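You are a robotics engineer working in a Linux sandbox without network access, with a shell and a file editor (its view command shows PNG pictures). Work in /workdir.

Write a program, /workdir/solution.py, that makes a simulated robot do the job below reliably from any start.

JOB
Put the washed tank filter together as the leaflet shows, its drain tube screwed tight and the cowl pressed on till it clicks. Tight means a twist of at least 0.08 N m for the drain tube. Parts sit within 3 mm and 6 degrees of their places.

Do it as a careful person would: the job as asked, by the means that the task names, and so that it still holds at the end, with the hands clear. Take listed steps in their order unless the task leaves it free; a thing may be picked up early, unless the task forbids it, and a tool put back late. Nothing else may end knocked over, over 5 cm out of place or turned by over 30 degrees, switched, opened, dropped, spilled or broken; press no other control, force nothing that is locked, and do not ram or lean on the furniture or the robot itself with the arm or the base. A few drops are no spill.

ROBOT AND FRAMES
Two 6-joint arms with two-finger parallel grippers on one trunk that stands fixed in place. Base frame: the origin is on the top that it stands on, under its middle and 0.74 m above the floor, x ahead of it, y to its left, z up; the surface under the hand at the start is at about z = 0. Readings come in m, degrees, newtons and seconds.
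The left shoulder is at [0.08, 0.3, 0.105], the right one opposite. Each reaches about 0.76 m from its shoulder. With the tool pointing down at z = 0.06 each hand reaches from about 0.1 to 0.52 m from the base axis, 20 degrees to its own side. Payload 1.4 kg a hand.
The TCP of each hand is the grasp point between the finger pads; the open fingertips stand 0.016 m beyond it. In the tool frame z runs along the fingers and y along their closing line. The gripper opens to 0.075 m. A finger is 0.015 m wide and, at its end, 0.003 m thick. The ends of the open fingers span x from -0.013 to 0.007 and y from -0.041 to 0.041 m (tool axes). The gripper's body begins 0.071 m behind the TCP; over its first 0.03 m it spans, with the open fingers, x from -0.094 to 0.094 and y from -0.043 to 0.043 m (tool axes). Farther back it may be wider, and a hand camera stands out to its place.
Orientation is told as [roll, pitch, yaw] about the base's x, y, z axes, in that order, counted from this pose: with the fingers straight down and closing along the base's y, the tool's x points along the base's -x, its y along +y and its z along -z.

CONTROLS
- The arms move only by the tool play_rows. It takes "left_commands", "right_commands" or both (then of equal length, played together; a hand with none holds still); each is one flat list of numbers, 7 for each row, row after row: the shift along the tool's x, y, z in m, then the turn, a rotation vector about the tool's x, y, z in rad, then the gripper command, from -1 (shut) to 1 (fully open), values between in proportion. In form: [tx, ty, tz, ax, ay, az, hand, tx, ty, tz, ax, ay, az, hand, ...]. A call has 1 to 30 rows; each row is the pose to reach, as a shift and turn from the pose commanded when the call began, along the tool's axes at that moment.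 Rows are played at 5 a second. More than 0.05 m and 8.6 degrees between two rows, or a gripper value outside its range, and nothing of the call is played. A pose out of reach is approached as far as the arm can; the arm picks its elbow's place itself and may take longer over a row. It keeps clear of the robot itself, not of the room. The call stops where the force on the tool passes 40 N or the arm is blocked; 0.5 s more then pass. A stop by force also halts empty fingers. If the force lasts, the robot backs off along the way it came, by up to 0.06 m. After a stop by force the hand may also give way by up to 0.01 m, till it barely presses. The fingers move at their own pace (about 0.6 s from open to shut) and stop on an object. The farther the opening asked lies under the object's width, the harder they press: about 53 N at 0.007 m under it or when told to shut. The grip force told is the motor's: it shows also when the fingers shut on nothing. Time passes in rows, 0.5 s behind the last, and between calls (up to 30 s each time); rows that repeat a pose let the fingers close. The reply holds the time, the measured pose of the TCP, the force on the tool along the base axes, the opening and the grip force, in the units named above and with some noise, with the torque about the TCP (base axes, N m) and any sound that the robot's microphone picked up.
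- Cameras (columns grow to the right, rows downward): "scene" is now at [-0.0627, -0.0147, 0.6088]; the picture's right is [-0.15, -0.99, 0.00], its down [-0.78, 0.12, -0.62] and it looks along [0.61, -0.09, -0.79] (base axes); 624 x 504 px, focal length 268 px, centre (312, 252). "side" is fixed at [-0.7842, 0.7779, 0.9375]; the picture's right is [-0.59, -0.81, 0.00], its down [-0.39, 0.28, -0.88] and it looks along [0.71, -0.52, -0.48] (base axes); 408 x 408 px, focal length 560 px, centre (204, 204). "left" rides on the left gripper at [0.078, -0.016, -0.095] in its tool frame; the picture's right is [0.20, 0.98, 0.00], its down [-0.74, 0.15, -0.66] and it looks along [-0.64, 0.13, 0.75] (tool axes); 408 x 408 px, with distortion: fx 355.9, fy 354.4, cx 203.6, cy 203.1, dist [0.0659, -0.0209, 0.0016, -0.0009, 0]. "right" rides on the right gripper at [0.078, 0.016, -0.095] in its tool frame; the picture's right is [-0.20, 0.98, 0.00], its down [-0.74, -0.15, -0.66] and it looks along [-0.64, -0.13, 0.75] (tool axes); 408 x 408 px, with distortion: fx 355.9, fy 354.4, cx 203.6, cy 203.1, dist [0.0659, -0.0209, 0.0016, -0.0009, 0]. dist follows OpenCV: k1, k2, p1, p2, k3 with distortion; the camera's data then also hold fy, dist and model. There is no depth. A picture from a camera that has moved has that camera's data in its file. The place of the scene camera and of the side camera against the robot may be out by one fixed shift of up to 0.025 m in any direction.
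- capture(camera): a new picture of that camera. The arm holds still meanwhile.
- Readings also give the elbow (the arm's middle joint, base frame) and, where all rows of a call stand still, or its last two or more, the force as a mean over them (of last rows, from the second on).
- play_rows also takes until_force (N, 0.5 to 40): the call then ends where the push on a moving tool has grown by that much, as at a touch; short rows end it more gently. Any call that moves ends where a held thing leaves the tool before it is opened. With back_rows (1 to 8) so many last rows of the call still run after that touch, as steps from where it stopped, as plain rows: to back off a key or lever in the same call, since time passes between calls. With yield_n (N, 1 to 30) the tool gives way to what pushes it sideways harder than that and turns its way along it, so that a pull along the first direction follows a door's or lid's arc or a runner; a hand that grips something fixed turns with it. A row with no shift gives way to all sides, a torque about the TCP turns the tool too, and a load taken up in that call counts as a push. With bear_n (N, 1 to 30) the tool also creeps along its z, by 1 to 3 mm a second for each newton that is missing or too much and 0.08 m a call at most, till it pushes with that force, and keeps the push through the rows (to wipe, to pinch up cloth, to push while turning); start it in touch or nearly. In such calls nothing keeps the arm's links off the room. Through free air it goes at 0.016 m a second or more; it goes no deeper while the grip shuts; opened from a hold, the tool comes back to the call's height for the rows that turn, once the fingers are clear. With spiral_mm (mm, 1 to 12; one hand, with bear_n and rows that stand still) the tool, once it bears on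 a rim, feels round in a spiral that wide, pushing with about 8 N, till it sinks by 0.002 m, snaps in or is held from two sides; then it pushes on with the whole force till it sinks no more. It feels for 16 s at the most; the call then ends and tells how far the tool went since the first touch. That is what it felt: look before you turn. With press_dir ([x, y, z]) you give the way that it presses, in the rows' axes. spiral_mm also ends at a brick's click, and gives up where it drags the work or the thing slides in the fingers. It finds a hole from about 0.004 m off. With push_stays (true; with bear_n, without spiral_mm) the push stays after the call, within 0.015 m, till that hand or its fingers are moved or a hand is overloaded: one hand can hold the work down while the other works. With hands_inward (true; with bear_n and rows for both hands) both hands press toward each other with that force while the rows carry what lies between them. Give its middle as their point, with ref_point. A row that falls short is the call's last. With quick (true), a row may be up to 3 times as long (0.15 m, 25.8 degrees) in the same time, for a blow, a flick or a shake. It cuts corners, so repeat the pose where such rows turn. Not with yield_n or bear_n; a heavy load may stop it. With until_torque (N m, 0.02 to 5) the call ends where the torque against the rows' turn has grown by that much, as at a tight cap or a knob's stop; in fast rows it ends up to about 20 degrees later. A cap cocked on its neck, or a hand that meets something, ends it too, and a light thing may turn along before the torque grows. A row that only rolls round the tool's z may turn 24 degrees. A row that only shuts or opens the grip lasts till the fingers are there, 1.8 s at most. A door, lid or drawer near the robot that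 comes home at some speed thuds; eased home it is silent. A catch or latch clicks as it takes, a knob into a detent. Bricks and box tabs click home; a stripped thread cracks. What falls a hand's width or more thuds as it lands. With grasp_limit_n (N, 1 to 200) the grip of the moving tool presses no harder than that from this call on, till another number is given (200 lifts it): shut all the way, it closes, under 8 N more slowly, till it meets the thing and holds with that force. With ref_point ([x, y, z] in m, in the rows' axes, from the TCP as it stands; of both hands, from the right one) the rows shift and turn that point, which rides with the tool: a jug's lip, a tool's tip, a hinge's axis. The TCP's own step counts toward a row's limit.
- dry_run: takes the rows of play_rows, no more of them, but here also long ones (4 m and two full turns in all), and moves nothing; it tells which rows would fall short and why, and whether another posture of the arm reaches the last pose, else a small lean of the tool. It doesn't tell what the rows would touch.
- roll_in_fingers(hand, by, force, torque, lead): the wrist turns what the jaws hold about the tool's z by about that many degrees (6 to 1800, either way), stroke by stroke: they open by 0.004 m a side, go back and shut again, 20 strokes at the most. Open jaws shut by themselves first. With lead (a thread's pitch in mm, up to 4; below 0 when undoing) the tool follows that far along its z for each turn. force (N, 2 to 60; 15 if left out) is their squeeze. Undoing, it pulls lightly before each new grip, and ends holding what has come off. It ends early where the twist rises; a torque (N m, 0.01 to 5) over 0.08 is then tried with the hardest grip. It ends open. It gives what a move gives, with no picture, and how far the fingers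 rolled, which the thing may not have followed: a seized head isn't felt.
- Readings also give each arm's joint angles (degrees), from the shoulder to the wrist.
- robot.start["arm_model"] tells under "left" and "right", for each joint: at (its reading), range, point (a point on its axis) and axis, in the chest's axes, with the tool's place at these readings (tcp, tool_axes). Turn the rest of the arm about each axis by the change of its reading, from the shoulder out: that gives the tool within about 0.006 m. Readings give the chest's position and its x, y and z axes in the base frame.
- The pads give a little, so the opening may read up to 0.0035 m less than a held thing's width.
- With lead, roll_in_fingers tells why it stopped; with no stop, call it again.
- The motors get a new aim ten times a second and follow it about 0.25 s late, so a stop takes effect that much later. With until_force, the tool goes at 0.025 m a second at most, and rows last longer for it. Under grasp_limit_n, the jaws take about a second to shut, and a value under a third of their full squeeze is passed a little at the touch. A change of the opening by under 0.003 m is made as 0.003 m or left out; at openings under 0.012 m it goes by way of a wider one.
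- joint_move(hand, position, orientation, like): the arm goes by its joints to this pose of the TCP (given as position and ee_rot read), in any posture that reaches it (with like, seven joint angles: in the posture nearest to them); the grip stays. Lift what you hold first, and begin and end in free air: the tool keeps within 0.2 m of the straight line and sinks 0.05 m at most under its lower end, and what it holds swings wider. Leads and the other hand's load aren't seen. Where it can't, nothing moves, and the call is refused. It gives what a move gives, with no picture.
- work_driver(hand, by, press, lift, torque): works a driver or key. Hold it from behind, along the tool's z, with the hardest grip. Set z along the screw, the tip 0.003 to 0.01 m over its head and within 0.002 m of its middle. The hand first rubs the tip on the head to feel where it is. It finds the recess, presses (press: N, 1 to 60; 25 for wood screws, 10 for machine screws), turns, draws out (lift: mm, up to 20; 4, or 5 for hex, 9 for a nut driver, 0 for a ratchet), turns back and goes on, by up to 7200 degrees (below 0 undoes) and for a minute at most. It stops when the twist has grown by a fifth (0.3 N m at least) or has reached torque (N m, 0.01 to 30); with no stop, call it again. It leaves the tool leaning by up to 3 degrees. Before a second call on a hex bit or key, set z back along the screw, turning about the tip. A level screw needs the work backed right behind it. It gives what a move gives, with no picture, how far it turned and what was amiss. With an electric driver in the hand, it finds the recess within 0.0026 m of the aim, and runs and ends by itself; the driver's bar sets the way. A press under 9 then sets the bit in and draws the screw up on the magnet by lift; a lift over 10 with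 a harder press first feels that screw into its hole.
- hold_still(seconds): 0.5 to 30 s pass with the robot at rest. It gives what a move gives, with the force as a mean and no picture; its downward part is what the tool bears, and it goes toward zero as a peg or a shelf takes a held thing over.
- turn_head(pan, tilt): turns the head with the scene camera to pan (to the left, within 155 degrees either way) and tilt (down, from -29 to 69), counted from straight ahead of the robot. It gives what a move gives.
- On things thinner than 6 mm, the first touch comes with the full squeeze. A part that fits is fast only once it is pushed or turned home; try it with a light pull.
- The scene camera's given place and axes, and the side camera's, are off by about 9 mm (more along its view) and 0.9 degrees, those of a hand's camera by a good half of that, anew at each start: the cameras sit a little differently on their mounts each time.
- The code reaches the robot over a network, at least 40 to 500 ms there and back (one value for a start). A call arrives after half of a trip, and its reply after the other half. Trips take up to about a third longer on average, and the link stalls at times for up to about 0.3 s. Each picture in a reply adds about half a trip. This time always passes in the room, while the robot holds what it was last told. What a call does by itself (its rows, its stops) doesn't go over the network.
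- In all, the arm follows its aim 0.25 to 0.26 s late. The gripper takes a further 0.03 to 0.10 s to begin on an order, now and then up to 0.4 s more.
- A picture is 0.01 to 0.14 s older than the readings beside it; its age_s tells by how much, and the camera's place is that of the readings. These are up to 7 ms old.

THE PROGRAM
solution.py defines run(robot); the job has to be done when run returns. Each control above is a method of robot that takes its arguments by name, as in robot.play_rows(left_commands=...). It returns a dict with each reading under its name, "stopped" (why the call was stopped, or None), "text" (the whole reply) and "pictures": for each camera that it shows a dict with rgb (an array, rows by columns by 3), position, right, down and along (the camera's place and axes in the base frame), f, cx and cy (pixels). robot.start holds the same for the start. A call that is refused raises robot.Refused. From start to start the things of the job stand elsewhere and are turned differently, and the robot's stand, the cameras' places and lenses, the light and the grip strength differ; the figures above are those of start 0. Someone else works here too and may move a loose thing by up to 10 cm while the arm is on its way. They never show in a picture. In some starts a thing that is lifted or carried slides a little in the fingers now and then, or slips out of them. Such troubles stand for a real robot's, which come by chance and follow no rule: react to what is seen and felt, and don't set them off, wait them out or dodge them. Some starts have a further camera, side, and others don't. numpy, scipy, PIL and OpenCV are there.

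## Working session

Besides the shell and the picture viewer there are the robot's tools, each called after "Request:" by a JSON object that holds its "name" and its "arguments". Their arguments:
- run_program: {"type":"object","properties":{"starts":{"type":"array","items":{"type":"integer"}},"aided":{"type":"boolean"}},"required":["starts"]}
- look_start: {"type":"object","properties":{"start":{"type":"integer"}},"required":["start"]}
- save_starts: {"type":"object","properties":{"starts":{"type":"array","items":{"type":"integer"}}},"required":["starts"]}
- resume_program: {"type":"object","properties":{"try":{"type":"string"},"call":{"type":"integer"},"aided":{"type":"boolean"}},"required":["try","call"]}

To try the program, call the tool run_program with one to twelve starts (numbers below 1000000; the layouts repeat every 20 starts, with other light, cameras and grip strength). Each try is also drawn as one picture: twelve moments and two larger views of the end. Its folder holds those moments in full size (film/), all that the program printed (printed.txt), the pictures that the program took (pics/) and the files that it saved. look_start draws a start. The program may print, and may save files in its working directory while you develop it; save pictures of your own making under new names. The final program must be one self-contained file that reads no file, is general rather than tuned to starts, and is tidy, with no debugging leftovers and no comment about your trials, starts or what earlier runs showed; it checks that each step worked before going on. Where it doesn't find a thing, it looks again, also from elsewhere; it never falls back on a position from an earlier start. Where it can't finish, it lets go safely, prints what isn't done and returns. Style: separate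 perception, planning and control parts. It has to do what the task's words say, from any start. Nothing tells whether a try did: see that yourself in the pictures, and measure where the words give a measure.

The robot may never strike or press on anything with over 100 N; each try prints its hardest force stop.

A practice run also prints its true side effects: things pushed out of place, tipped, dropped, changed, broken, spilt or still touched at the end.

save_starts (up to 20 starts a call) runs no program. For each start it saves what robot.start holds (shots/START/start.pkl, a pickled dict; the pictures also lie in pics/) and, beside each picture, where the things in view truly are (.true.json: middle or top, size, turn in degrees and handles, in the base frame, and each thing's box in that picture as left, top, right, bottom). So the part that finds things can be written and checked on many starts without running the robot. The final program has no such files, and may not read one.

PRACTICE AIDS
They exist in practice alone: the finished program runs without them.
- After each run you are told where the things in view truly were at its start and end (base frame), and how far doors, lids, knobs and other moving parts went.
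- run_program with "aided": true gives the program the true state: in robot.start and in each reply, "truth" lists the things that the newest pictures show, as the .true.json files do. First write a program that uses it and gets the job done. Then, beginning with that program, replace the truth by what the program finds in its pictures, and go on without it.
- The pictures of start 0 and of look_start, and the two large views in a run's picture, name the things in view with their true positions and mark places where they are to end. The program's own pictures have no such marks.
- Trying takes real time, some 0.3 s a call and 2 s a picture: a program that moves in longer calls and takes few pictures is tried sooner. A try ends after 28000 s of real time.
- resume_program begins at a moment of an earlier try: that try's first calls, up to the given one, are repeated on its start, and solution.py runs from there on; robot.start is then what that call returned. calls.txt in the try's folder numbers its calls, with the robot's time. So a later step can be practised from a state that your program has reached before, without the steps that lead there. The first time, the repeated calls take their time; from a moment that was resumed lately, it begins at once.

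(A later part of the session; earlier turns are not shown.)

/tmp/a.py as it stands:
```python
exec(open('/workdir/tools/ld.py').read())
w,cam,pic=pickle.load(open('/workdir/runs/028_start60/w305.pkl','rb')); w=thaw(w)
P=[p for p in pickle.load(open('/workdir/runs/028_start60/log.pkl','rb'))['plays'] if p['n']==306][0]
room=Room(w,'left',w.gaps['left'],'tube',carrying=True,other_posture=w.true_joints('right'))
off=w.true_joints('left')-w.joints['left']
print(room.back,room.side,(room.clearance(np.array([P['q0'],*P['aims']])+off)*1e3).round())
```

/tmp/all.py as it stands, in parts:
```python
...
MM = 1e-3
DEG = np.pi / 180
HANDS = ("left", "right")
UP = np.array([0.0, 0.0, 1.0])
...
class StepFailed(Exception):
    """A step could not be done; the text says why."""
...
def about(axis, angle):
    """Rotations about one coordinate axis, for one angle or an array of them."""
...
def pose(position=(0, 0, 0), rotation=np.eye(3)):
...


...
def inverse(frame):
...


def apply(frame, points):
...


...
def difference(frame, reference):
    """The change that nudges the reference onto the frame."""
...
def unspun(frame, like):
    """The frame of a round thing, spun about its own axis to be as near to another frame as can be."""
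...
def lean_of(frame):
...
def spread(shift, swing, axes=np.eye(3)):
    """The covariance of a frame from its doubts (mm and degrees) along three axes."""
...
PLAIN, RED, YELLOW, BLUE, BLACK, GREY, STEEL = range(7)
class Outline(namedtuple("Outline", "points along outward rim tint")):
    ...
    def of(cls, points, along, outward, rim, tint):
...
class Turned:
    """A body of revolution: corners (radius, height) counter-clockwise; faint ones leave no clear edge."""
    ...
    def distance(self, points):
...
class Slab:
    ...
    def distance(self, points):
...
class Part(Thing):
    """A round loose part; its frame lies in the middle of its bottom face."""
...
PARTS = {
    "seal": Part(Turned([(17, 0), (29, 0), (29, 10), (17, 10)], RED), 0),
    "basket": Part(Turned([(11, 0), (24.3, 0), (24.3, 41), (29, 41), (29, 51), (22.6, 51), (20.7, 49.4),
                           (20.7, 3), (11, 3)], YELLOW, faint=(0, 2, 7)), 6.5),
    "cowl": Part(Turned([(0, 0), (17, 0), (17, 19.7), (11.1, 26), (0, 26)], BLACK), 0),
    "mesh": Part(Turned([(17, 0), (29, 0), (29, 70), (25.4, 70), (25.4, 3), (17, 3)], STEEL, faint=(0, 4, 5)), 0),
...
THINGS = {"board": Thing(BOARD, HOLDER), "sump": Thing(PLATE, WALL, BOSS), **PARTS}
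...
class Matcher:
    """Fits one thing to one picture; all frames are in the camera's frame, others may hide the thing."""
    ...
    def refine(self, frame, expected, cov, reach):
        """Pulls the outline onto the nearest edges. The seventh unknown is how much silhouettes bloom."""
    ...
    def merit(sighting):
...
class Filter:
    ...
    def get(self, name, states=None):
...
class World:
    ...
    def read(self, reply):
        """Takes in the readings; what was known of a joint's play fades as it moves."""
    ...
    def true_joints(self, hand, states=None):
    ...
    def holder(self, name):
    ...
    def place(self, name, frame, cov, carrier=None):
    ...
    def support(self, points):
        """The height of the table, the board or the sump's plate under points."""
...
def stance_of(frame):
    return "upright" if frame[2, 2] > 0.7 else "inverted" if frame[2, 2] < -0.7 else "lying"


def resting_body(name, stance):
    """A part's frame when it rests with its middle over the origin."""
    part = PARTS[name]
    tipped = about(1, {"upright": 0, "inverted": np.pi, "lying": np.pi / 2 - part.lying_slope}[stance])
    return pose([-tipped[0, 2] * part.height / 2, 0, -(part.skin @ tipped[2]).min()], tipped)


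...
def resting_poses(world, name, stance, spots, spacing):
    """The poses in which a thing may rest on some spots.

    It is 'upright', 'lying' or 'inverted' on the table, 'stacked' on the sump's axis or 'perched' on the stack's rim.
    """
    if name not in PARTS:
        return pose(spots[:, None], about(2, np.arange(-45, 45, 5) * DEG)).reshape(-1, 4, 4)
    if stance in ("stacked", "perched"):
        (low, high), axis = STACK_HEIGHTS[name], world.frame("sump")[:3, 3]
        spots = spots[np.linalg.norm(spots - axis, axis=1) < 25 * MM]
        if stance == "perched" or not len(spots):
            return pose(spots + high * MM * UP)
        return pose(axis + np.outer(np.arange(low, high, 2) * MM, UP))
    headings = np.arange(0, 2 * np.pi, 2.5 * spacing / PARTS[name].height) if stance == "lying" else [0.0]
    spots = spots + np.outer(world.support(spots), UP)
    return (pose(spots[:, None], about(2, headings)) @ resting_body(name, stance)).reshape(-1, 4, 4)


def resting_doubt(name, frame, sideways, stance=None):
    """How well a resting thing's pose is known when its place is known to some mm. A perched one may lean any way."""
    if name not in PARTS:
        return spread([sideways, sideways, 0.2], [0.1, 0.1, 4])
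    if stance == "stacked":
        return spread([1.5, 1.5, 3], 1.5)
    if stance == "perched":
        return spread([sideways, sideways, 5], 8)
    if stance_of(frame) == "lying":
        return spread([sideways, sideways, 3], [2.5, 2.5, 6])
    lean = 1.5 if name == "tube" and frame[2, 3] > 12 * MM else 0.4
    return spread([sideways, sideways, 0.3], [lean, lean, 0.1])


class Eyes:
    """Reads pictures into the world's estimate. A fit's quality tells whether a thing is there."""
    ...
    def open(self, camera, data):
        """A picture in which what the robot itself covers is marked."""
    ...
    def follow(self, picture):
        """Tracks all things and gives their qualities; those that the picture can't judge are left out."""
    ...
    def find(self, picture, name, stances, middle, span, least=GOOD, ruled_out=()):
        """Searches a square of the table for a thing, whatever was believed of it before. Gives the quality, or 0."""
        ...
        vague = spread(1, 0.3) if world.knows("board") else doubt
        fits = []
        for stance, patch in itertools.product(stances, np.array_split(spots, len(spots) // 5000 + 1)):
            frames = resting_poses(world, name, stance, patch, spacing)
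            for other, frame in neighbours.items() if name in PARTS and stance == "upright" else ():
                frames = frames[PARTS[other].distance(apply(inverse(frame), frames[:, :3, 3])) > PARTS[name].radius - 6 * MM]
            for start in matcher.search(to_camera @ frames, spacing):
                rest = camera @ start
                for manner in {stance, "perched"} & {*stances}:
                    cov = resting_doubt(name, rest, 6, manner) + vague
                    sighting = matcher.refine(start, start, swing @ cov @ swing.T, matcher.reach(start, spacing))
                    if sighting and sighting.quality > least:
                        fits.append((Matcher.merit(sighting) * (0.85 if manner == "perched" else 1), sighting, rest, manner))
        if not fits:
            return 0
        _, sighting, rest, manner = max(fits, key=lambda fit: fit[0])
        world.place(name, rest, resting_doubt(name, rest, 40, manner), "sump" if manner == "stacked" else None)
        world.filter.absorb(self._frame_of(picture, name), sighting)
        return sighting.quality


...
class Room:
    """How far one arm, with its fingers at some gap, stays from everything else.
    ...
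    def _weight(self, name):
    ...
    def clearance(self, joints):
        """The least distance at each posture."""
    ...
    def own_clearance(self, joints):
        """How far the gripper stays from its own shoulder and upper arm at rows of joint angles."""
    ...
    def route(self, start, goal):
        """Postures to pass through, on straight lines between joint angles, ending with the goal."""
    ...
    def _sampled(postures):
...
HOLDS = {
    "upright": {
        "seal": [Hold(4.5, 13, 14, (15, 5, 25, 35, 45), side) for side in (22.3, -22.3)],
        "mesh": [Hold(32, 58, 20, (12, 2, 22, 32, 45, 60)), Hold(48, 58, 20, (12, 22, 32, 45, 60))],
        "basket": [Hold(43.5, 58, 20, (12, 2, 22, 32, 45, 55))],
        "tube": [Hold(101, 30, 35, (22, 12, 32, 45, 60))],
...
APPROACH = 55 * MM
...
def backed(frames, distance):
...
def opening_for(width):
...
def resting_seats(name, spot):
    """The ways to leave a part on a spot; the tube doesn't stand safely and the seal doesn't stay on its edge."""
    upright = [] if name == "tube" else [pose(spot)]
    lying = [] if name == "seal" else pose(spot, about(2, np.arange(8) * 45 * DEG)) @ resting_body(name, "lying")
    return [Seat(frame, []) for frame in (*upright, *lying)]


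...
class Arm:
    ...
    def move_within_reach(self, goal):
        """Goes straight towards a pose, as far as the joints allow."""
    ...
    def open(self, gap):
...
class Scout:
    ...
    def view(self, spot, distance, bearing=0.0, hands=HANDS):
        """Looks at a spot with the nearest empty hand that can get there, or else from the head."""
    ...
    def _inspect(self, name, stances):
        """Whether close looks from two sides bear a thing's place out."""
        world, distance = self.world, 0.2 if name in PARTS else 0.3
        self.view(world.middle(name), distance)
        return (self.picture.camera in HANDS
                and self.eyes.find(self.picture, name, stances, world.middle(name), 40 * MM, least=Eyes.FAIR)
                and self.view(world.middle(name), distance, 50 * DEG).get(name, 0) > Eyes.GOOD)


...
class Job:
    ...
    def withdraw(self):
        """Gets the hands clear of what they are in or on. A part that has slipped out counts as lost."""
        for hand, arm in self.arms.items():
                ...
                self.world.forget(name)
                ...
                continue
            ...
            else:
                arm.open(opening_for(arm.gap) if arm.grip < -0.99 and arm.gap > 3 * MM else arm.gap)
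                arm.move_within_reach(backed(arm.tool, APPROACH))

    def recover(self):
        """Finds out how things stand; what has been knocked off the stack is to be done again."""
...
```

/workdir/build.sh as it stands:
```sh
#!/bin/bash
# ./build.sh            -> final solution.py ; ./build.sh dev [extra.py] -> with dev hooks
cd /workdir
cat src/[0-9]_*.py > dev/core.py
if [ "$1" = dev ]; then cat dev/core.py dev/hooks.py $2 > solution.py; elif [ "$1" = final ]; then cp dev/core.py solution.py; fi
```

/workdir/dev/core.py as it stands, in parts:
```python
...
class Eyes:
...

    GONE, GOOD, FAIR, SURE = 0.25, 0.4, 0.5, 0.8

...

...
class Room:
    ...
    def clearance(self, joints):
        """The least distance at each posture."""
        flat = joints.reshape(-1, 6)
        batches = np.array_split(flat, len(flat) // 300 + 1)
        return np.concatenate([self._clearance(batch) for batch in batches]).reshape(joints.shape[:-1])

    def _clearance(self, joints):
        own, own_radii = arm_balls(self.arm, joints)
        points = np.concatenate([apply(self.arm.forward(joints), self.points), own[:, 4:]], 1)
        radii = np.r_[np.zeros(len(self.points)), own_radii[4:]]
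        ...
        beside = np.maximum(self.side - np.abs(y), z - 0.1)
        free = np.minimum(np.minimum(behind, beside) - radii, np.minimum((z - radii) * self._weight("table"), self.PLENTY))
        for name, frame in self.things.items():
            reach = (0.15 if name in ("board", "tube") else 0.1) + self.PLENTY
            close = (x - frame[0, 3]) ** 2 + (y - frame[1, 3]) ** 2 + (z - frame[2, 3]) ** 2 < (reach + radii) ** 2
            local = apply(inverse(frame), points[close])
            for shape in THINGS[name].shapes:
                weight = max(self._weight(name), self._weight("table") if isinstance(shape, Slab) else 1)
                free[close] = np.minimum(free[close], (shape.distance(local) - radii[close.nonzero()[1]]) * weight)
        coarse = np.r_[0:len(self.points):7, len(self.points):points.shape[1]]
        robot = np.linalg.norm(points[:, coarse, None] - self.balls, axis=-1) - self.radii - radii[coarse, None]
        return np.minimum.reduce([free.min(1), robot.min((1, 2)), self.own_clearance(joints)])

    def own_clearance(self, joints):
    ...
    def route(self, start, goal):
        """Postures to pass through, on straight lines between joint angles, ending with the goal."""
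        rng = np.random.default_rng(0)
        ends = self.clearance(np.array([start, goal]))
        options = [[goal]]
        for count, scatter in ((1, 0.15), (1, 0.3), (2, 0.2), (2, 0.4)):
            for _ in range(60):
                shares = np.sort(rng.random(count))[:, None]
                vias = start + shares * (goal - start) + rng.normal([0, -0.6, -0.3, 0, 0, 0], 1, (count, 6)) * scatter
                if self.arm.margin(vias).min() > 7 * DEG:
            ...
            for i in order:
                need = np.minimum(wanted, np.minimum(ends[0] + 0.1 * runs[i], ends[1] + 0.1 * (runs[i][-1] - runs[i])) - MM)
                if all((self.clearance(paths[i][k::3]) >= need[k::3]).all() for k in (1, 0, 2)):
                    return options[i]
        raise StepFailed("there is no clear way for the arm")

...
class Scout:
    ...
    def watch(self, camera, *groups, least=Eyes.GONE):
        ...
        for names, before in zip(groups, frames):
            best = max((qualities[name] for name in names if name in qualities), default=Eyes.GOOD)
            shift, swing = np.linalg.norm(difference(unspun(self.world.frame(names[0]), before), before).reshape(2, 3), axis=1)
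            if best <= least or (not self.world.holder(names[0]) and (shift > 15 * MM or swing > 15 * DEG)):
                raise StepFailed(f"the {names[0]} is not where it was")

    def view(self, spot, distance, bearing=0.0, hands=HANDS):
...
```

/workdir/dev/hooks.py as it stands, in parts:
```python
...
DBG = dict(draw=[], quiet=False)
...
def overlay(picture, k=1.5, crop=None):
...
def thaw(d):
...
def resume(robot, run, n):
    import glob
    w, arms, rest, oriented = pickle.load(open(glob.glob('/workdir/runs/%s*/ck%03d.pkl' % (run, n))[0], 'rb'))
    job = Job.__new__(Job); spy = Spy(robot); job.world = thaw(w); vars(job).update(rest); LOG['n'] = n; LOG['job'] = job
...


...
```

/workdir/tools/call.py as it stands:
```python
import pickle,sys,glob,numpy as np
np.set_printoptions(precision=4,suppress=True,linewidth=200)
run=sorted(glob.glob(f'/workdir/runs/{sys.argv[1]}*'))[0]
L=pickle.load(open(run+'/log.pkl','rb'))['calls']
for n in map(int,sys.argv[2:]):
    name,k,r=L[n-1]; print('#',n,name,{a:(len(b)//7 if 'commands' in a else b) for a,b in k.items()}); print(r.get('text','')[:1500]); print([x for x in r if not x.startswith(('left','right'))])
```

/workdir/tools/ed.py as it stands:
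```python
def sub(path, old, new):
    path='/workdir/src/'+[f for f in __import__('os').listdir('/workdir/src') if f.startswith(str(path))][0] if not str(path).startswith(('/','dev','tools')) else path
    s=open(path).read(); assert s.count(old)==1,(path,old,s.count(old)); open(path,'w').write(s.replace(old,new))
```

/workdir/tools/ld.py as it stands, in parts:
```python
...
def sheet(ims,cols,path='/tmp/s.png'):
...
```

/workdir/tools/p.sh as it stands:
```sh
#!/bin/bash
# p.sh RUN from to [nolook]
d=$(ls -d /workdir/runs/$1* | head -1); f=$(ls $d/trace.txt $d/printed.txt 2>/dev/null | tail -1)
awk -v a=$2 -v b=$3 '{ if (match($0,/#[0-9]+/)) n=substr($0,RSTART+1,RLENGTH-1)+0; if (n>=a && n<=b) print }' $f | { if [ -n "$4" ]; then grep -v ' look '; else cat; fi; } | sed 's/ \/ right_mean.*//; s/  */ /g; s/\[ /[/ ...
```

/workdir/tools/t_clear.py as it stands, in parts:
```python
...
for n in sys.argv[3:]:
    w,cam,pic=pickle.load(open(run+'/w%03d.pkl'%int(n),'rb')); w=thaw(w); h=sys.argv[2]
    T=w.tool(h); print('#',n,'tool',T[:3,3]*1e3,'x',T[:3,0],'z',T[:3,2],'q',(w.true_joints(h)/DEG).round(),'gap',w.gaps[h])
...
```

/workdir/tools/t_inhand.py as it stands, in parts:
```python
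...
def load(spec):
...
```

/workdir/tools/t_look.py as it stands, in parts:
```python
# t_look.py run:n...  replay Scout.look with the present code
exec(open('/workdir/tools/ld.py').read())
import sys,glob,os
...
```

```bash
cd /workdir && python3 - <<'EOF'
exec(open('/workdir/tools/ed.py').read())
sub(4, '''        """The least distance at each posture."""
        flat = joints.reshape(-1, 6)
        batches = np.array_split(flat, len(flat) // 300 + 1)
        return np.concatenate([self._clearance(batch) for batch in batches]).reshape(joints.shape[:-1])

    def _clearance(self, joints):
        own, own_radii''', '''        """The least distance at each posture."""
        flat = joints.reshape(-1, 6)
        batches = np.array_split(flat, len(flat) // 300 + 1)
        return np.concatenate([self._distances(batch).min(1) for batch in batches]).reshape(joints.shape[:-1])

    def _distances(self, joints):
        """For rows of joint angles, the distance to each obstacle."""
        own, own_radii''')
sub(4, '''        free = np.minimum(np.minimum(behind, beside) - radii, np.minimum((z - radii) * self._weight("table"), self.PLENTY))
        for name, frame in self.things.items():
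            reach = (0.15 if name in ("board", "tube") else 0.1) + self.PLENTY
            close = (x - frame[0, 3]) ** 2 + (y - frame[1, 3]) ** 2 + (z - frame[2, 3]) ** 2 < (reach + radii) ** 2
            local = apply(inverse(frame), points[close])
            for shape in THINGS[name].shapes:
                weight = max(self._weight(name), self._weight("table") if isinstance(shape, Slab) else 1)
                free[close] = np.minimum(free[close], (shape.distance(local) - radii[close.nonzero()[1]]) * weight)
        coarse = np.r_[0:len(self.points):7, len(self.points):points.shape[1]]
        robot = np.linalg.norm(points[:, coarse, None] - self.balls, axis=-1) - self.radii - radii[coarse, None]
        return np.minimum.reduce([free.min(1), robot.min((1, 2)), self.own_clearance(joints)])
''', '''        distances = [(np.minimum(behind, beside) - radii).min(1), (z - radii).min(1) * self._weight("table")]
        for name, frame in self.things.items():
            reach = (0.15 if name in ("board", "tube") else 0.1) + self.PLENTY
            close = (x - frame[0, 3]) ** 2 + (y - frame[1, 3]) ** 2 + (z - frame[2, 3]) ** 2 < (reach + radii) ** 2
            local, free = apply(inverse(frame), points[close]), np.full(x.shape, self.PLENTY)
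            for shape in THINGS[name].shapes:
                weight = max(self._weight(name), self._weight("table") if isinstance(shape, Slab) else 1)
                free[close] = np.minimum(free[close], (shape.distance(local) - radii[close.nonzero()[1]]) * weight)
            distances.append(free.min(1))
        coarse = np.r_[0:len(self.points):7, len(self.points):points.shape[1]]
        robot = np.linalg.norm(points[:, coarse, None] - self.balls, axis=-1) - self.radii - radii[coarse, None]
        return np.minimum(np.column_stack([*distances, robot.min((1, 2)), self.own_clearance(joints)]), self.PLENTY)
''')
sub(4, '''        """Postures to pass through, on straight lines between joint angles, ending with the goal."""
        rng = np.random.default_rng(0)
        ends = self.clearance(np.array([start, goal]))
''', '''        """Postures to pass through, on straight lines between joint angles, ending with the goal.

        Near a cramped end the way may be as cramped, but it never cuts into what that end is clear of.
        """
        rng = np.random.default_rng(0)
        ends = self._distances(np.array([start, goal]))
        ends = np.minimum(ends, np.maximum(ends.min(1, keepdims=True), 5 * MM))
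''')
sub(4, '''                need = np.minimum(wanted, np.minimum(ends[0] + 0.1 * runs[i], ends[1] + 0.1 * (runs[i][-1] - runs[i])) - MM)
                if all((self.clearance(paths[i][k::3]) >= need[k::3]).all() for k in (1, 0, 2)):
''', '''                growth = 0.1 * runs[i][:, None]
                need = np.minimum(wanted, np.minimum(ends[0] + growth, ends[1] + growth[-1] - growth) - MM)
                if all((self._distances(paths[i][k::3]) >= need[k::3]).all() for k in (1, 0, 2) if k < len(need)):
''')
EOF
./build.sh; cat >> /tmp/a.py <<'EOF'
goal=P['aims'][-1]+off; r=room.route(w.true_joints('left'),goal); print(len(r), (room.clearance(Room._sampled([w.true_joints('left'),*r]))*1e3).round())
EOF
python3 /tmp/a.py
cat > /tmp/b.py <<'EOF'
import re,glob,collections
order=['seal','mesh','basket','tube','cowl']
for f in sorted(glob.glob('/workdir/runs/02[568]_*/trace.txt')):
    cur=None; out=[]
    for l in open(f):
        m=re.match(r'== #\d+ fit (\w+)',l)
        if m: cur=m[1]
        m=re.match(r'\s+#(\d+) look (\w+) corr [^:]*: (.*)',l)
        if m and cur:
            for e in m[3].split('|'):
                k=re.match(r'\s*(\w+)(\S*) q([\d.]+) n(\d+)',e)
                if k and k[1] in order[1:order.index(cur)] and float(k[3])<.25 and int(k[4])>50: out.append('%s:%s%s(%s)=%s/%s'%(m[1],m[2][0],k[1],cur[0],k[3],k[4]))
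    if out: print(f.split('/')[-2],len(out),' '.join(out[:9]))
EOF
python3 /tmp/b.py
```

```text
0.4479527890521063 0.42 [-34. -29. -18. -12. -15. -12.  -8.  -6.  -6. -13. -15.  -5.   3.  12.  19.  26.  19.  20.]
2 [-34. -32. -30. -27. -25. -22. -20. -17. -14. -11.  -7.  -4.  -0.   3.   7.  11.  15.  20.  24.  28.  33.  38.  42.  44.  47.  50.  53.  56.  59.  60.  60.  60.  60.  60.  60.  60.  60.  60.  60.
  60.  60.  52.  43.  37.  33.  29.  27.  25.  25.  25.  25.  27.  27.  27.  26.  24.  20.]
028_start60 32 307:sbasket(t)=0.01/106 316:sbasket(t)=0.01/106 330:sbasket(t)=0.01/93 340:lbasket(t)=0.00/236 342:lbasket(t)=0.03/113 345:lbasket(t)=0.00/94 350:lbasket(t)=0.01/118 350:lmesh(t)=0.23/61 354:lbasket(t)=0.01/116
```

```bash
cd /workdir && sed -i 's/order\[1:order.index(cur)\]/order[:order.index(cur)+1]/; s/float(k\[3\])<.25/float(k[3])<.3/' /tmp/b.py && python3 /tmp/b.py | cut -c1-260
```

```text
026_start43 2 108:lbasket(b)=0.01/269 113:sbasket(b)=0.10/116
026_start44 1 113:lbasket(b)=0.01/260
026_start46 1 268:lcowl(c)=0.00/119
026_start47 12 105:lbasket(b)=0.04/281 230:rtube(t)=0.27/144 234:rtube(t)=0.23/128 249:ltube(t)=0.15/182 259:ltube(t)=0.14/156 270:stube(t)=0.12/91 281:stube(t)=0.12/92 289:stube(t)=0.13/91 306:rtube(t)=0.24/141
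026_start59 1 74:lmesh(m)=0.04/245
026_start61 3 152:rtube(t)=0.09/189 154:rtube(t)=0.15/190 184:rtube(t)=0.24/68
028_start60 62 280:ltube(t)=0.21/155 284:ltube(t)=0.12/162 307:sbasket(t)=0.01/106 316:sbasket(t)=0.01/106 330:sbasket(t)=0.01/93 340:lbasket(t)=0.00/236 342:lbasket(t)=0.03/113 345:lbasket(t)=0.00/94 350:lbasket(t)=0.01/118
028_start64 2 360:lcowl(c)=0.00/109 370:rcowl(c)=0.00/117
028_start65 2 190:lbasket(b)=0.01/254 195:sbasket(b)=0.01/116
028_start67 1 361:rcowl(c)=0.19/91
028_start68 1 12:lseal(s)=0.00/208
028_start73 1 116:lmesh(m)=0.21/190
028_start74 1 76:lmesh(m)=0.25/196
028_start81 22 106:lbasket(b)=0.00/260 352:lcowl(c)=0.22/105 354:lcowl(c)=0.23/71 363:lcowl(c)=0.24/54 366:lcowl(c)=0.24/84 368:lcowl(c)=0.19/71 374:lcowl(c)=0.28/99 376:lcowl(c)=0.18/81 390:lcowl(c)=0.19/63
```

```bash
cd /workdir && python3 - <<'EOF'
exec(open('/workdir/tools/ed.py').read())
sub(3, "    GONE, GOOD, FAIR, SURE = 0.25, 0.4, 0.5, 0.8", "    NO_TRACE, GONE, GOOD, FAIR, SURE = 0.15, 0.25, 0.4, 0.5, 0.8")
sub(5, '''            best = max((qualities[name] for name in names if name in qualities), default=Eyes.GOOD)
            shift, swing = np.linalg.norm(difference(unspun(self.world.frame(names[0]), before), before).reshape(2, 3), axis=1)
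            if best <= least or (not self.world.holder(names[0]) and (shift > 15 * MM or swing > 15 * DEG)):
                raise StepFailed(f"the {names[0]} is not where it was")
''', '''            rated = {name: qualities[name] for name in names if name in qualities} or {names[0]: Eyes.GOOD}
            shift, swing = np.linalg.norm(difference(unspun(self.world.frame(names[0]), before), before).reshape(2, 3), axis=1)
            moved = not self.world.holder(names[0]) and (shift > 15 * MM or swing > 15 * DEG)
            if moved or max(rated.values()) <= least or min(rated.values()) < Eyes.NO_TRACE:
                raise StepFailed(f"the {names[0] if moved else min(rated, key=rated.get)} is not where it was")
''')
EOF
W=220 tools/p.sh 028_start60 517 530; python3 tools/call.py 028_start60 525 527 528 | grep -v "^right\|^chest\|^head" | cut -c1-330
```

```text
 #517 right travel(1) at [246.09 -185.31 133.98] miss [4. -2.71 3.71 0.3 -0.88 -0.57] F [0.2, -0.2, -0.2] Tz 0.04 gap 75.0 0.1
 #518 look right corr [1.67 -2.33 0.49]: board q0.89 n141 s4 | cowl q0.78 n74 s0
 #518 find mesh up,ly,st,pe in right span 0.20 -> q0.50 [263.87 -196.9 36.46] axis [0.01 1. 0.05] (1.9s)
 #519 right travel(1) at [211.32 -171.76 146.83] miss [0.62 1.04 -0.01 0.19 0.14 0.51] F [0.3, -1.0, 0.0] Tz 0.05 gap 75.0 0.1
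 #520 look right corr [-0.65 0.07 -0.02]: board q0.91 n127 s1 | mesh!(0.20) q0.42 n120 s4 | cowl q0.75 n68 s0
 #520 find mesh up,ly,st,pe in right span 0.04 -> q0.54 [260.87 -123.7 35.34] axis [-0.01 -1. 0.05] (0.4s)
 #521 right travel(1) at [257.81 -174.87 118.29] miss [-0.81 -0.22 0.11 0.09 0.04 -0.37] F [2.4, 3.8, 1.8] Tz -0.08 gap 75.0 0.1
 #522 find mesh ly in right span 0.13 -> q0.49 [313.9 -173.67 37.91] axis [-1. 0.01 0.01] (0.8s)
 #522 look right corr [0.12 0.35 -0.36]: sump q0.43 n189 s0 | board q0.98 n65 s1 | mesh q0.09 n231 s7 | basket q0.03 n22 s0 | cowl q0.90 n24 s0 | mesh* q0.49 n136 s0
== #522 fit mesh (1231s)
 #523 look scene corr None: basket q0.01 n107 s0 | sump q0.47 n182 s0 | board q0.85 n93 s0 | tube q0.09 n72 s3 | cowl q0.87 n31 s0 | mesh q0.33 n29 s0
GRASP mesh lying left cost 4.1 tilt 50 h 41 q [-82. 53. 61. 63. -39. 101.] home 0.1s
 #524 right travel(1) at [255.96 -342.27 190.23] miss [0.33 -0.59 0.23 -0.21 -0.01 0.09] F [-2.0, 1.8, -3.4] Tz -0.08 gap 75.0 0.1
 #525 left open(1) at [256.19 341.73 189.95] F [0.1, -0.4, -0.3] Tz 0.03 gap 74.7 0.0
Setback: the left arm was at the end of its reach
== #527 recover (1242s)
 #528 left open(1) at [231.04 -166.77 96.75] F [1.3, 5.3, -0.7] Tz 0.02 gap 74.7 0.0
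Setback: the left arm was at the end of its reach
== #529 recover (1243s)
 #530 left open(1) at [230.94 -166.87 96.85] F [-0.3, 4.1, -0.9] Tz 0.04 gap 74.7 0.1
Setback: the left arm was at the end of its reach
# 525 play_rows {'left_commands': 2}
clock: 1126.1
left_position: [0.2549, 0.3436, 0.188]
left_ee_rot: [2.0, -24.8, 10.3]
left_ft_force: [0.1, -0.4, -0.3]
left_mean force: [0.37, 0.1, -0.06]
left_wrist_torque: [0.02, 0.01, 0.03]
left_finger_gap: 0.0747
left_grip_force: 0.0
left_joint angles: [-11.0, -26.8, 0.0, 111.1, 70.9, 91.7, -0.7]
left_elbow: [-0.037, 0.2811, 0.341]
left joints allow a turn about the tool's z of: [130.0, -130.0]
['stopped', 'text', 'clock', 'chest position', 'chest axes', 'head pan, tilt']
# 527 play_rows {'left_commands': 22}
clock: 1135.0
left_position: [0.2253, -0.1688, 0.1051]
left_ee_rot: [-2.9, 40.2, 178.1]
left_ft_force: [0.4, 5.1, -1.3]
left_wrist_torque: [-0.02, 0.1, 0.03]
left_finger_gap: 0.0747
left_grip_force: 0.1
left_joint angles: [87.1, 49.5, 0.0, 54.1, 76.1, 130.3, -93.9]
left_elbow: [0.0711, 0.08, 0.277]
left hand out of reach, approached as far as the arm can: row 21 (row 21: the arm would meet the other arm; short by 0.013 m and 4.0 degrees)
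left joints allow a turn about the tool's z of: [20.0, 0.0]
['stopped', 'text', 'clock', 'chest position', 'chest axes', 'head pan, tilt']
# 528 play_rows {'left_commands': 2}
clock: 1136.2
left_position: [0.2253, -0.1688, 0.105]
left_ee_rot: [-2.9, 40.2, 178.1]
left_ft_force: [1.3, 5.3, -0.7]
left_mean force: [0.48, 4.82, -0.94]
left_wrist_torque: [-0.03, 0.04, 0.02]
left_finger_gap: 0.0747
left_grip_force: 0.0
left_joint angles: [87.1, 49.5, 0.0, 54.1, 76.1, 130.3, -93.9]
left_elbow: [0.0711, 0.08, 0.277]
left joints allow a turn about the tool's z of: [20.0, 0.0]
['stopped', 'text', 'clock', 'chest position', 'chest axes', 'head pan, tilt']
```

```bash
cd /workdir && python3 tools/call.py 028_start60 529 531 533 545 | grep  "^#\|out of reach\|left_pos\|left_joint\|right_pos\|right_joint" | cut -c1-330;  W=220 tools/p.sh 028_start60 424 434 | grep -v "on sump"; grep -h "find mesh up,ly,st,pe in \(left\|right\) span 0.04" runs/028_*/trace.txt | grep -v "q0.00" | sed 's/  */ /g' | cut -c1-120 | wc -l; grep -H "find mesh up,ly,st,pe in \(left\|right\) span 0.04" runs/028_*/trace.txt | grep -v "q0.00" | sed 's/  */ /g; s/runs.028_//; s/.trace.txt//; s/find.*span//' | cut -c1-120
```

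```text
# 529 play_rows {'left_commands': 6}
left_position: [0.2252, -0.1688, 0.1051]
left_joint angles: [87.1, 49.5, 0.0, 54.1, 76.1, 130.3, -93.9]
left hand out of reach, approached as far as the arm can: row 1 (row 1: the arm would meet the other arm; short by 0.008 m and 0.0 degrees)
right_position: [0.2534, -0.3384, 0.186]
right_joint angles: [-12.8, -26.8, 0.0, 111.5, 71.3, 87.4, -2.7]
# 531 play_rows {'left_commands': 6}
left_position: [0.2252, -0.1689, 0.1051]
left_joint angles: [87.1, 49.5, 0.0, 54.1, 76.1, 130.3, -93.9]
left hand out of reach, approached as far as the arm can: row 1 (row 1: the arm would meet the other arm; short by 0.008 m and 0.0 degrees)
right_position: [0.2534, -0.3384, 0.186]
right_joint angles: [-12.8, -26.8, 0.0, 111.5, 71.3, 87.4, -2.7]
# 533 play_rows {'left_commands': 6}
left_position: [0.2251, -0.169, 0.1051]
left_joint angles: [87.1, 49.5, 0.0, 54.0, 76.1, 130.3, -93.9]
left hand out of reach, approached as far as the arm can: row 1 (row 1: the arm would meet the other arm; short by 0.008 m and 0.0 degrees)
right_position: [0.2534, -0.3384, 0.186]
right_joint angles: [-12.8, -26.8, 0.0, 111.5, 71.3, 87.4, -2.7]
# 545 play_rows {'left_commands': 14}
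left_position: [0.254, 0.3438, 0.1889]
left_joint angles: [-10.8, -26.8, 0.0, 111.0, 71.1, 92.1, -0.5]
right_position: [0.2534, -0.3385, 0.186]
right_joint angles: [-12.9, -26.8, 0.0, 111.5, 71.3, 87.4, -2.7]
 #424 right travel(1) at [234.65 -171.58 116.88] miss [0.01 0.1 0.27 0.17 -0.13 -0.47] F [1.0, -0.1, -0.4] Tz -0.04 gap 75.0 0.0
 #425 find mesh ly in right span 0.13 -> q0.60 [290.16 -172.1 36.91] axis [-1. 0.06 -0.04] (0.8s)
 #425 look right corr [1.02 -0.75 0.15]: sump q0.50 n210 s1 | board q0.97 n76 s5 | mesh q0.11 n235 s3 | basket q0.04 n22 s0 | cowl q0.88 n36 s0 | mesh* q0.60 n251 s0
== #425 locate mesh (951s)
 #426 right travel(1) at [240.12 -172.14 116.39] miss [0.87 -0.42 -0.12 -0.05 -0.28 0.5] F [2.3, 0.0, 0.0] Tz -0.01 gap 75.0 0.0
 #427 find mesh ly in right span 0.13 -> q0.58 [252.11 -119.94 36.68] axis [-0.06 -1. 0.04] (0.8s)
 #427 look right corr [-0.02 0.41 0.48]: board q0.98 n83 s1 | mesh q0.11 n236 s1 | cowl q0.78 n67 s1 | mesh* q0.58 n165 s0
 #427 find mesh up,ly,st,pe in right span 0.04 -> q0.51 [240.91 -189.15 37.9] axis [0.07 1. -0.03] (0.4s)
 #428 right travel(1) at [236.22 -169.82 117.99] miss [-1.94 -0.31 0.1 -0.1 0.53 -0.19] F [0.2, 0.9, 1.4] Tz -0.02 gap 75.0 0.1
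 #429 find mesh ly in right span 0.13 -> q0.62 [290.85 -166.18 37.12] axis [-1. 0.06 -0.03] (0.8s)
 #429 look right corr [-0.34 0.49 -0.28]: sump q0.52 n211 s1 | board q0.98 n73 s1 | mesh q0.13 n198 s2 | basket q0.06 n21 s0 | cowl q0.90 n29 s0 | mesh* q0.62 n248 s0
== #429 fit mesh (961s)
 #430 look scene corr None: basket q0.01 n107 s0 | board q0.84 n97 s0 | sump q0.47 n182 s0 | tube q0.09 n71 s0 | mesh q0.27 n46 s2 | cowl q0.84 n24 s0
GRASP mesh lying left cost 3.0 tilt 60 h 41 q [-82. 31. 100. 23. -27. 103.] home 0.2s
 #431 right travel(1) at [256.57 -341.38 190.17] miss [0.94 0.3 0.17 -0.24 -0.45 -0.02] F [0.2, 1.3, -1.4] Tz 0.01 gap 75.0 0.1
 #432 left open(1) at [254.74 341.53 188.37] F [-1.9, -0.1, -1.9] Tz -0.04 gap 74.7 0.0
 #434 left travel(2) at [212.34 -141.87 89.77] miss [-0.95 -0.22 2.76 -0.39 -0.13 -0.11] F [0.2, -0.1, 1.3] Tz 0.01 gap 74.7 0.0
14
start60: #100  0.04 -> q0.59 [244.12 6.93 37.36] axis [ 0.68 -0.73 -0.01] (0.4s)
start60: #392  0.04 -> q0.53 [486.04 270.11 28.01] axis [ 0.17 -0.99 -0.01] (0.4s)
start60: #423  0.04 -> q0.61 [ 241.91 -121.49 36.87] axis [-0.06 -1. -0.04] (0.4s)
start60: #427  0.04 -> q0.51 [ 240.91 -189.15 37.9 ] axis [ 0.07 1. -0.03] (0.4s)
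start60: #476  0.04 -> q0.60 [ 373.31 -126.96 37.49] axis [-0.01 -1. -0. ] (0.4s)
start60: #487  0.04 -> q0.61 [488.77 212.32 24.59] axis [-0.19 0.98 0.04] (0.4s)
start60: #494  0.04 -> q0.59 [ 259.19 -123.96 36.02] axis [-0.01 -1. 0.05] (0.4s)
start60: #520  0.04 -> q0.54 [ 260.87 -123.7 35.34] axis [-0.01 -1. 0.05] (0.4s)
start63: #108  0.04 -> q0.61 [295.31 -23.41 8.13] axis [ 0.34 -0.09] (0.4s)
start64: #96  0.04 -> q0.57 [306.32 -35.77 8.08] axis [ 0.24 -0.51] (0.4s)
start65: #147  0.04 -> q0.63 [300.64 -34.64 7.89] axis [ 0.21 -0.38] (0.4s)
start69: #109  0.04 -> q0.66 [167.22 -12.9 0.12] axis [-0.07 -0.58] (0.4s)
start73: #116  0.04 -> q0.70 [283.45 -58.6 39.12] axis [-0.54 0.84 -0.01] (0.3s)
start74: #99  0.04 -> q0.54 [161.46 160.26 0.3 ] axis [-0.3 0.13] (0.4s)
```

```bash
cd /workdir && python3 - <<'EOF'
exec(open('/workdir/tools/ed.py').read())
sub(5, '''        """Whether close looks from two sides bear a thing's place out."""
        world, distance = self.world, 0.2 if name in PARTS else 0.3
        self.view(world.middle(name), distance)
        return (self.picture.camera in HANDS
                and self.eyes.find(self.picture, name, stances, world.middle(name), 40 * MM, least=Eyes.FAIR)
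                and self.view(world.middle(name), distance, 50 * DEG).get(name, 0) > Eyes.GOOD)''', '''        """Whether close looks from two sides agree on a thing's place."""
        world, distance = self.world, 0.2 if name in PARTS else 0.3
        self.view(world.middle(name), distance)
        stances = stances + ["leaning"] * (name in PARTS)
        if self.picture.camera not in HANDS:
            return False
        if not self.eyes.find(self.picture, name, stances, world.middle(name), 40 * MM, least=Eyes.FAIR):
            return False
        middle = world.middle(name)
        quality = self.view(middle, distance, 50 * DEG).get(name, 0)
        return quality > Eyes.GOOD and np.linalg.norm(world.middle(name) - middle) < 15 * MM''')
sub(6, '''                arm.open(opening_for(arm.gap) if arm.grip < -0.99 and arm.gap > 3 * MM else arm.gap)
                arm.move_within_reach(backed(arm.tool, APPROACH))
''', '''                arm.open(opening_for(arm.gap) if arm.grip < -0.99 and arm.gap > 3 * MM else arm.gap)
                with contextlib.suppress(StepFailed):
                    arm.move_within_reach(backed(arm.tool, APPROACH))
''')
sub(2, '''Part(Turned([(0, 0), (17, 0), (17, 19.7), (11.1, 26), (0, 26)], BLACK), 0)''', '''Part(Turned([(10, 0), (17, 0), (17, 19.7), (11.1, 26), (0, 26), (0, 12), (10, 12)], BLACK, faint=(6,)), 0)''')
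sub(3, '''"inverted" if frame[2, 2] < -0.7 else "lying"


def resting_body(name, stance):
    """A part's frame when it rests with its middle over the origin."""
    part = PARTS[name]
    tipped = about(1, {"upright": 0, "inverted": np.pi, "lying": np.pi / 2 - part.lying_slope}[stance])
    return pose([-tipped[0, 2] * part.height / 2, 0, -(part.skin @ tipped[2]).min()], tipped)
''', '''"inverted" if frame[2, 2] < -0.45 else "lying"


def resting_bodies(name, stance):
    """The frames that a part has in a stance, resting with its middle over the origin."""
    part = PARTS[name]
    leaning = np.array([70, 78, 100, 108] if name == "tube" else [22, 45, 68, 112, 135, 158]) * DEG
    leans = {"upright": [0], "inverted": [np.pi], "lying": [np.pi / 2 - part.lying_slope], "leaning": leaning}[stance]
    return np.array([pose([-tipped[0, 2] * part.height / 2, 0, -(part.skin @ tipped[2]).min()], tipped)
                     for tipped in about(1, leans)])
''')
sub(3, '''    It is 'upright', 'lying' or 'inverted' on the table, 'stacked' on the sump's axis or 'perched' on the stack's rim.
''', '''    It is 'upright', 'lying' or 'inverted' on the table or 'leaning' on an edge there, or else 'stacked' on the sump's
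    axis or 'perched' on the stack's rim.
''')
sub(3, '''    headings = np.arange(0, 2 * np.pi, 2.5 * spacing / PARTS[name].height) if stance == "lying" else [0.0]
    spots = spots + np.outer(world.support(spots), UP)
    return (pose(spots[:, None], about(2, headings)) @ resting_body(name, stance)).reshape(-1, 4, 4)
''', '''    size = max(PARTS[name].height, PARTS[name].radius)
    headings = np.arange(0, 2 * np.pi, 2.5 * spacing / size) if stance in ("lying", "leaning") else [0.0]
    spots = spots + np.outer(world.support(spots), UP)
    return (pose(spots[:, None, None], about(2, headings)[:, None]) @ resting_bodies(name, stance)).reshape(-1, 4, 4)
''')
sub(3, '''    if stance == "perched":
        return spread([sideways, sideways, 5], 8)
''', '''    if stance in ("perched", "leaning"):
        return spread([sideways, sideways, 5], 8)
''')
sub(3, "A perched one may lean any way.", "A perched or leaning one may lean any way.")
sub(3, '''                for manner in {stance, "perched"} & {*stances}:
                    cov = resting_doubt(name, rest, 6, manner) + vague
                    sighting = matcher.refine(start, start, swing @ cov @ swing.T, matcher.reach(start, spacing))
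                    if sighting and sighting.quality > least:
                        fits.append((Matcher.merit(sighting) * (0.85 if manner == "perched" else 1), sighting, rest, manner))
''', '''                for manner in {stance, "perched"} & {*stances}:
                    cov = resting_doubt(name, rest, 6, manner) + vague
                    sighting = matcher.refine(start, start, swing @ cov @ swing.T, matcher.reach(start, spacing))
                    if sighting and sighting.quality > least:
                        odds = 0.85 if manner in ("perched", "leaning") else 1
                        fits.append((odds * Matcher.merit(sighting), sighting, rest, manner))
''')
sub(4, '''resting_body(name, "lying")''', '''resting_bodies(name, "lying")''')
EOF
./build.sh; grep -n "resting_body\b" -r src tools dev/hooks.py | head; cat > /tmp/c.py <<'EOF'
exec(open('/workdir/tools/ld.py').read())
import sys,glob
ims=[]
for a in sys.argv[1:]:
    run,n,name=a.split(':'); run=glob.glob('/workdir/runs/%s*'%run)[0]
    w,cam,pic=pickle.load(open(run+'/w%03d.pkl'%int(n),'rb')); w=thaw(w); e=Eyes(w); p=e.open(cam,pic); e.follow(p); DBG['draw']=[]
    st=[s for s in HOLDS if HOLDS[s][name]]+['stacked','perched','leaning']
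    e.find(p,name,st,w.middle(name),.04,least=.3); print('     lean %.0f'%(lean_of(w.frame(name))/DEG), w.middle(name)*1e3)
    ims.append(overlay(p,1.1)[0])
sheet(ims,4)
EOF
python3 /tmp/c.py 028_start81:421:cowl 028_start81:428:cowl 028_start81:431:cowl 028_start81:433:cowl 028_start60:100:mesh 028_start60:288:tube 028_start73:116:mesh 028_start63:108:mesh
```

```text
   #0 find cowl up,ly,in,st,pe,le in right span 0.04 -> q0.76 [167.89  89.44  27.6 ] axis [-0.01  0.57 -0.82] (1.0s)
     lean 145 [167.81  96.91  16.96]
   #0 find cowl up,ly,in,st,pe,le in left span 0.04 -> q0.56 [170.27  87.13  26.73] axis [-0.07  0.66 -0.75] (0.9s)
     lean 139 [169.32  95.66  16.97]
   #0 find cowl up,ly,in,st,pe,le in left span 0.04 -> q0.68 [169.2   88.84  26.51] axis [-0.    0.57 -0.82] (1.0s)
     lean 145 [169.17  96.31  15.87]
   #0 find cowl up,ly,in,st,pe,le in left span 0.04 -> q0.77 [168.59  89.01  27.58] axis [ 0.    0.58 -0.82] (1.0s)
     lean 145 [168.65  96.52  16.98]
   #0 find mesh up,ly,st,pe,le in right span 0.04 -> q0.59 [244.12   6.93  37.36] axis [ 0.68 -0.73 -0.01] (1.3s)
     lean 90 [267.97 -18.68  37.15]
   #0 find tube up,ly,st,pe,le in left span 0.04 -> q0.56 [390.19 113.77  13.12] axis [ 0.71 -0.7  -0.02] (1.6s)
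     lean 91 [439.64  65.35  11.77]
   #0 find mesh up,ly,st,pe,le in left span 0.04 -> q0.67 [258.88  28.46  36.05] axis [-0.99 -0.11 -0.06] (1.3s)
     lean 93 [224.17  24.47  34.  ]
   #0 find mesh up,ly,st,pe,le in right span 0.04 -> q0.61 [295.31 -23.41   8.13] axis [ 0.34 -0.09] (1.3s)
     lean 0 [295.52 -23.47  43.13]
```

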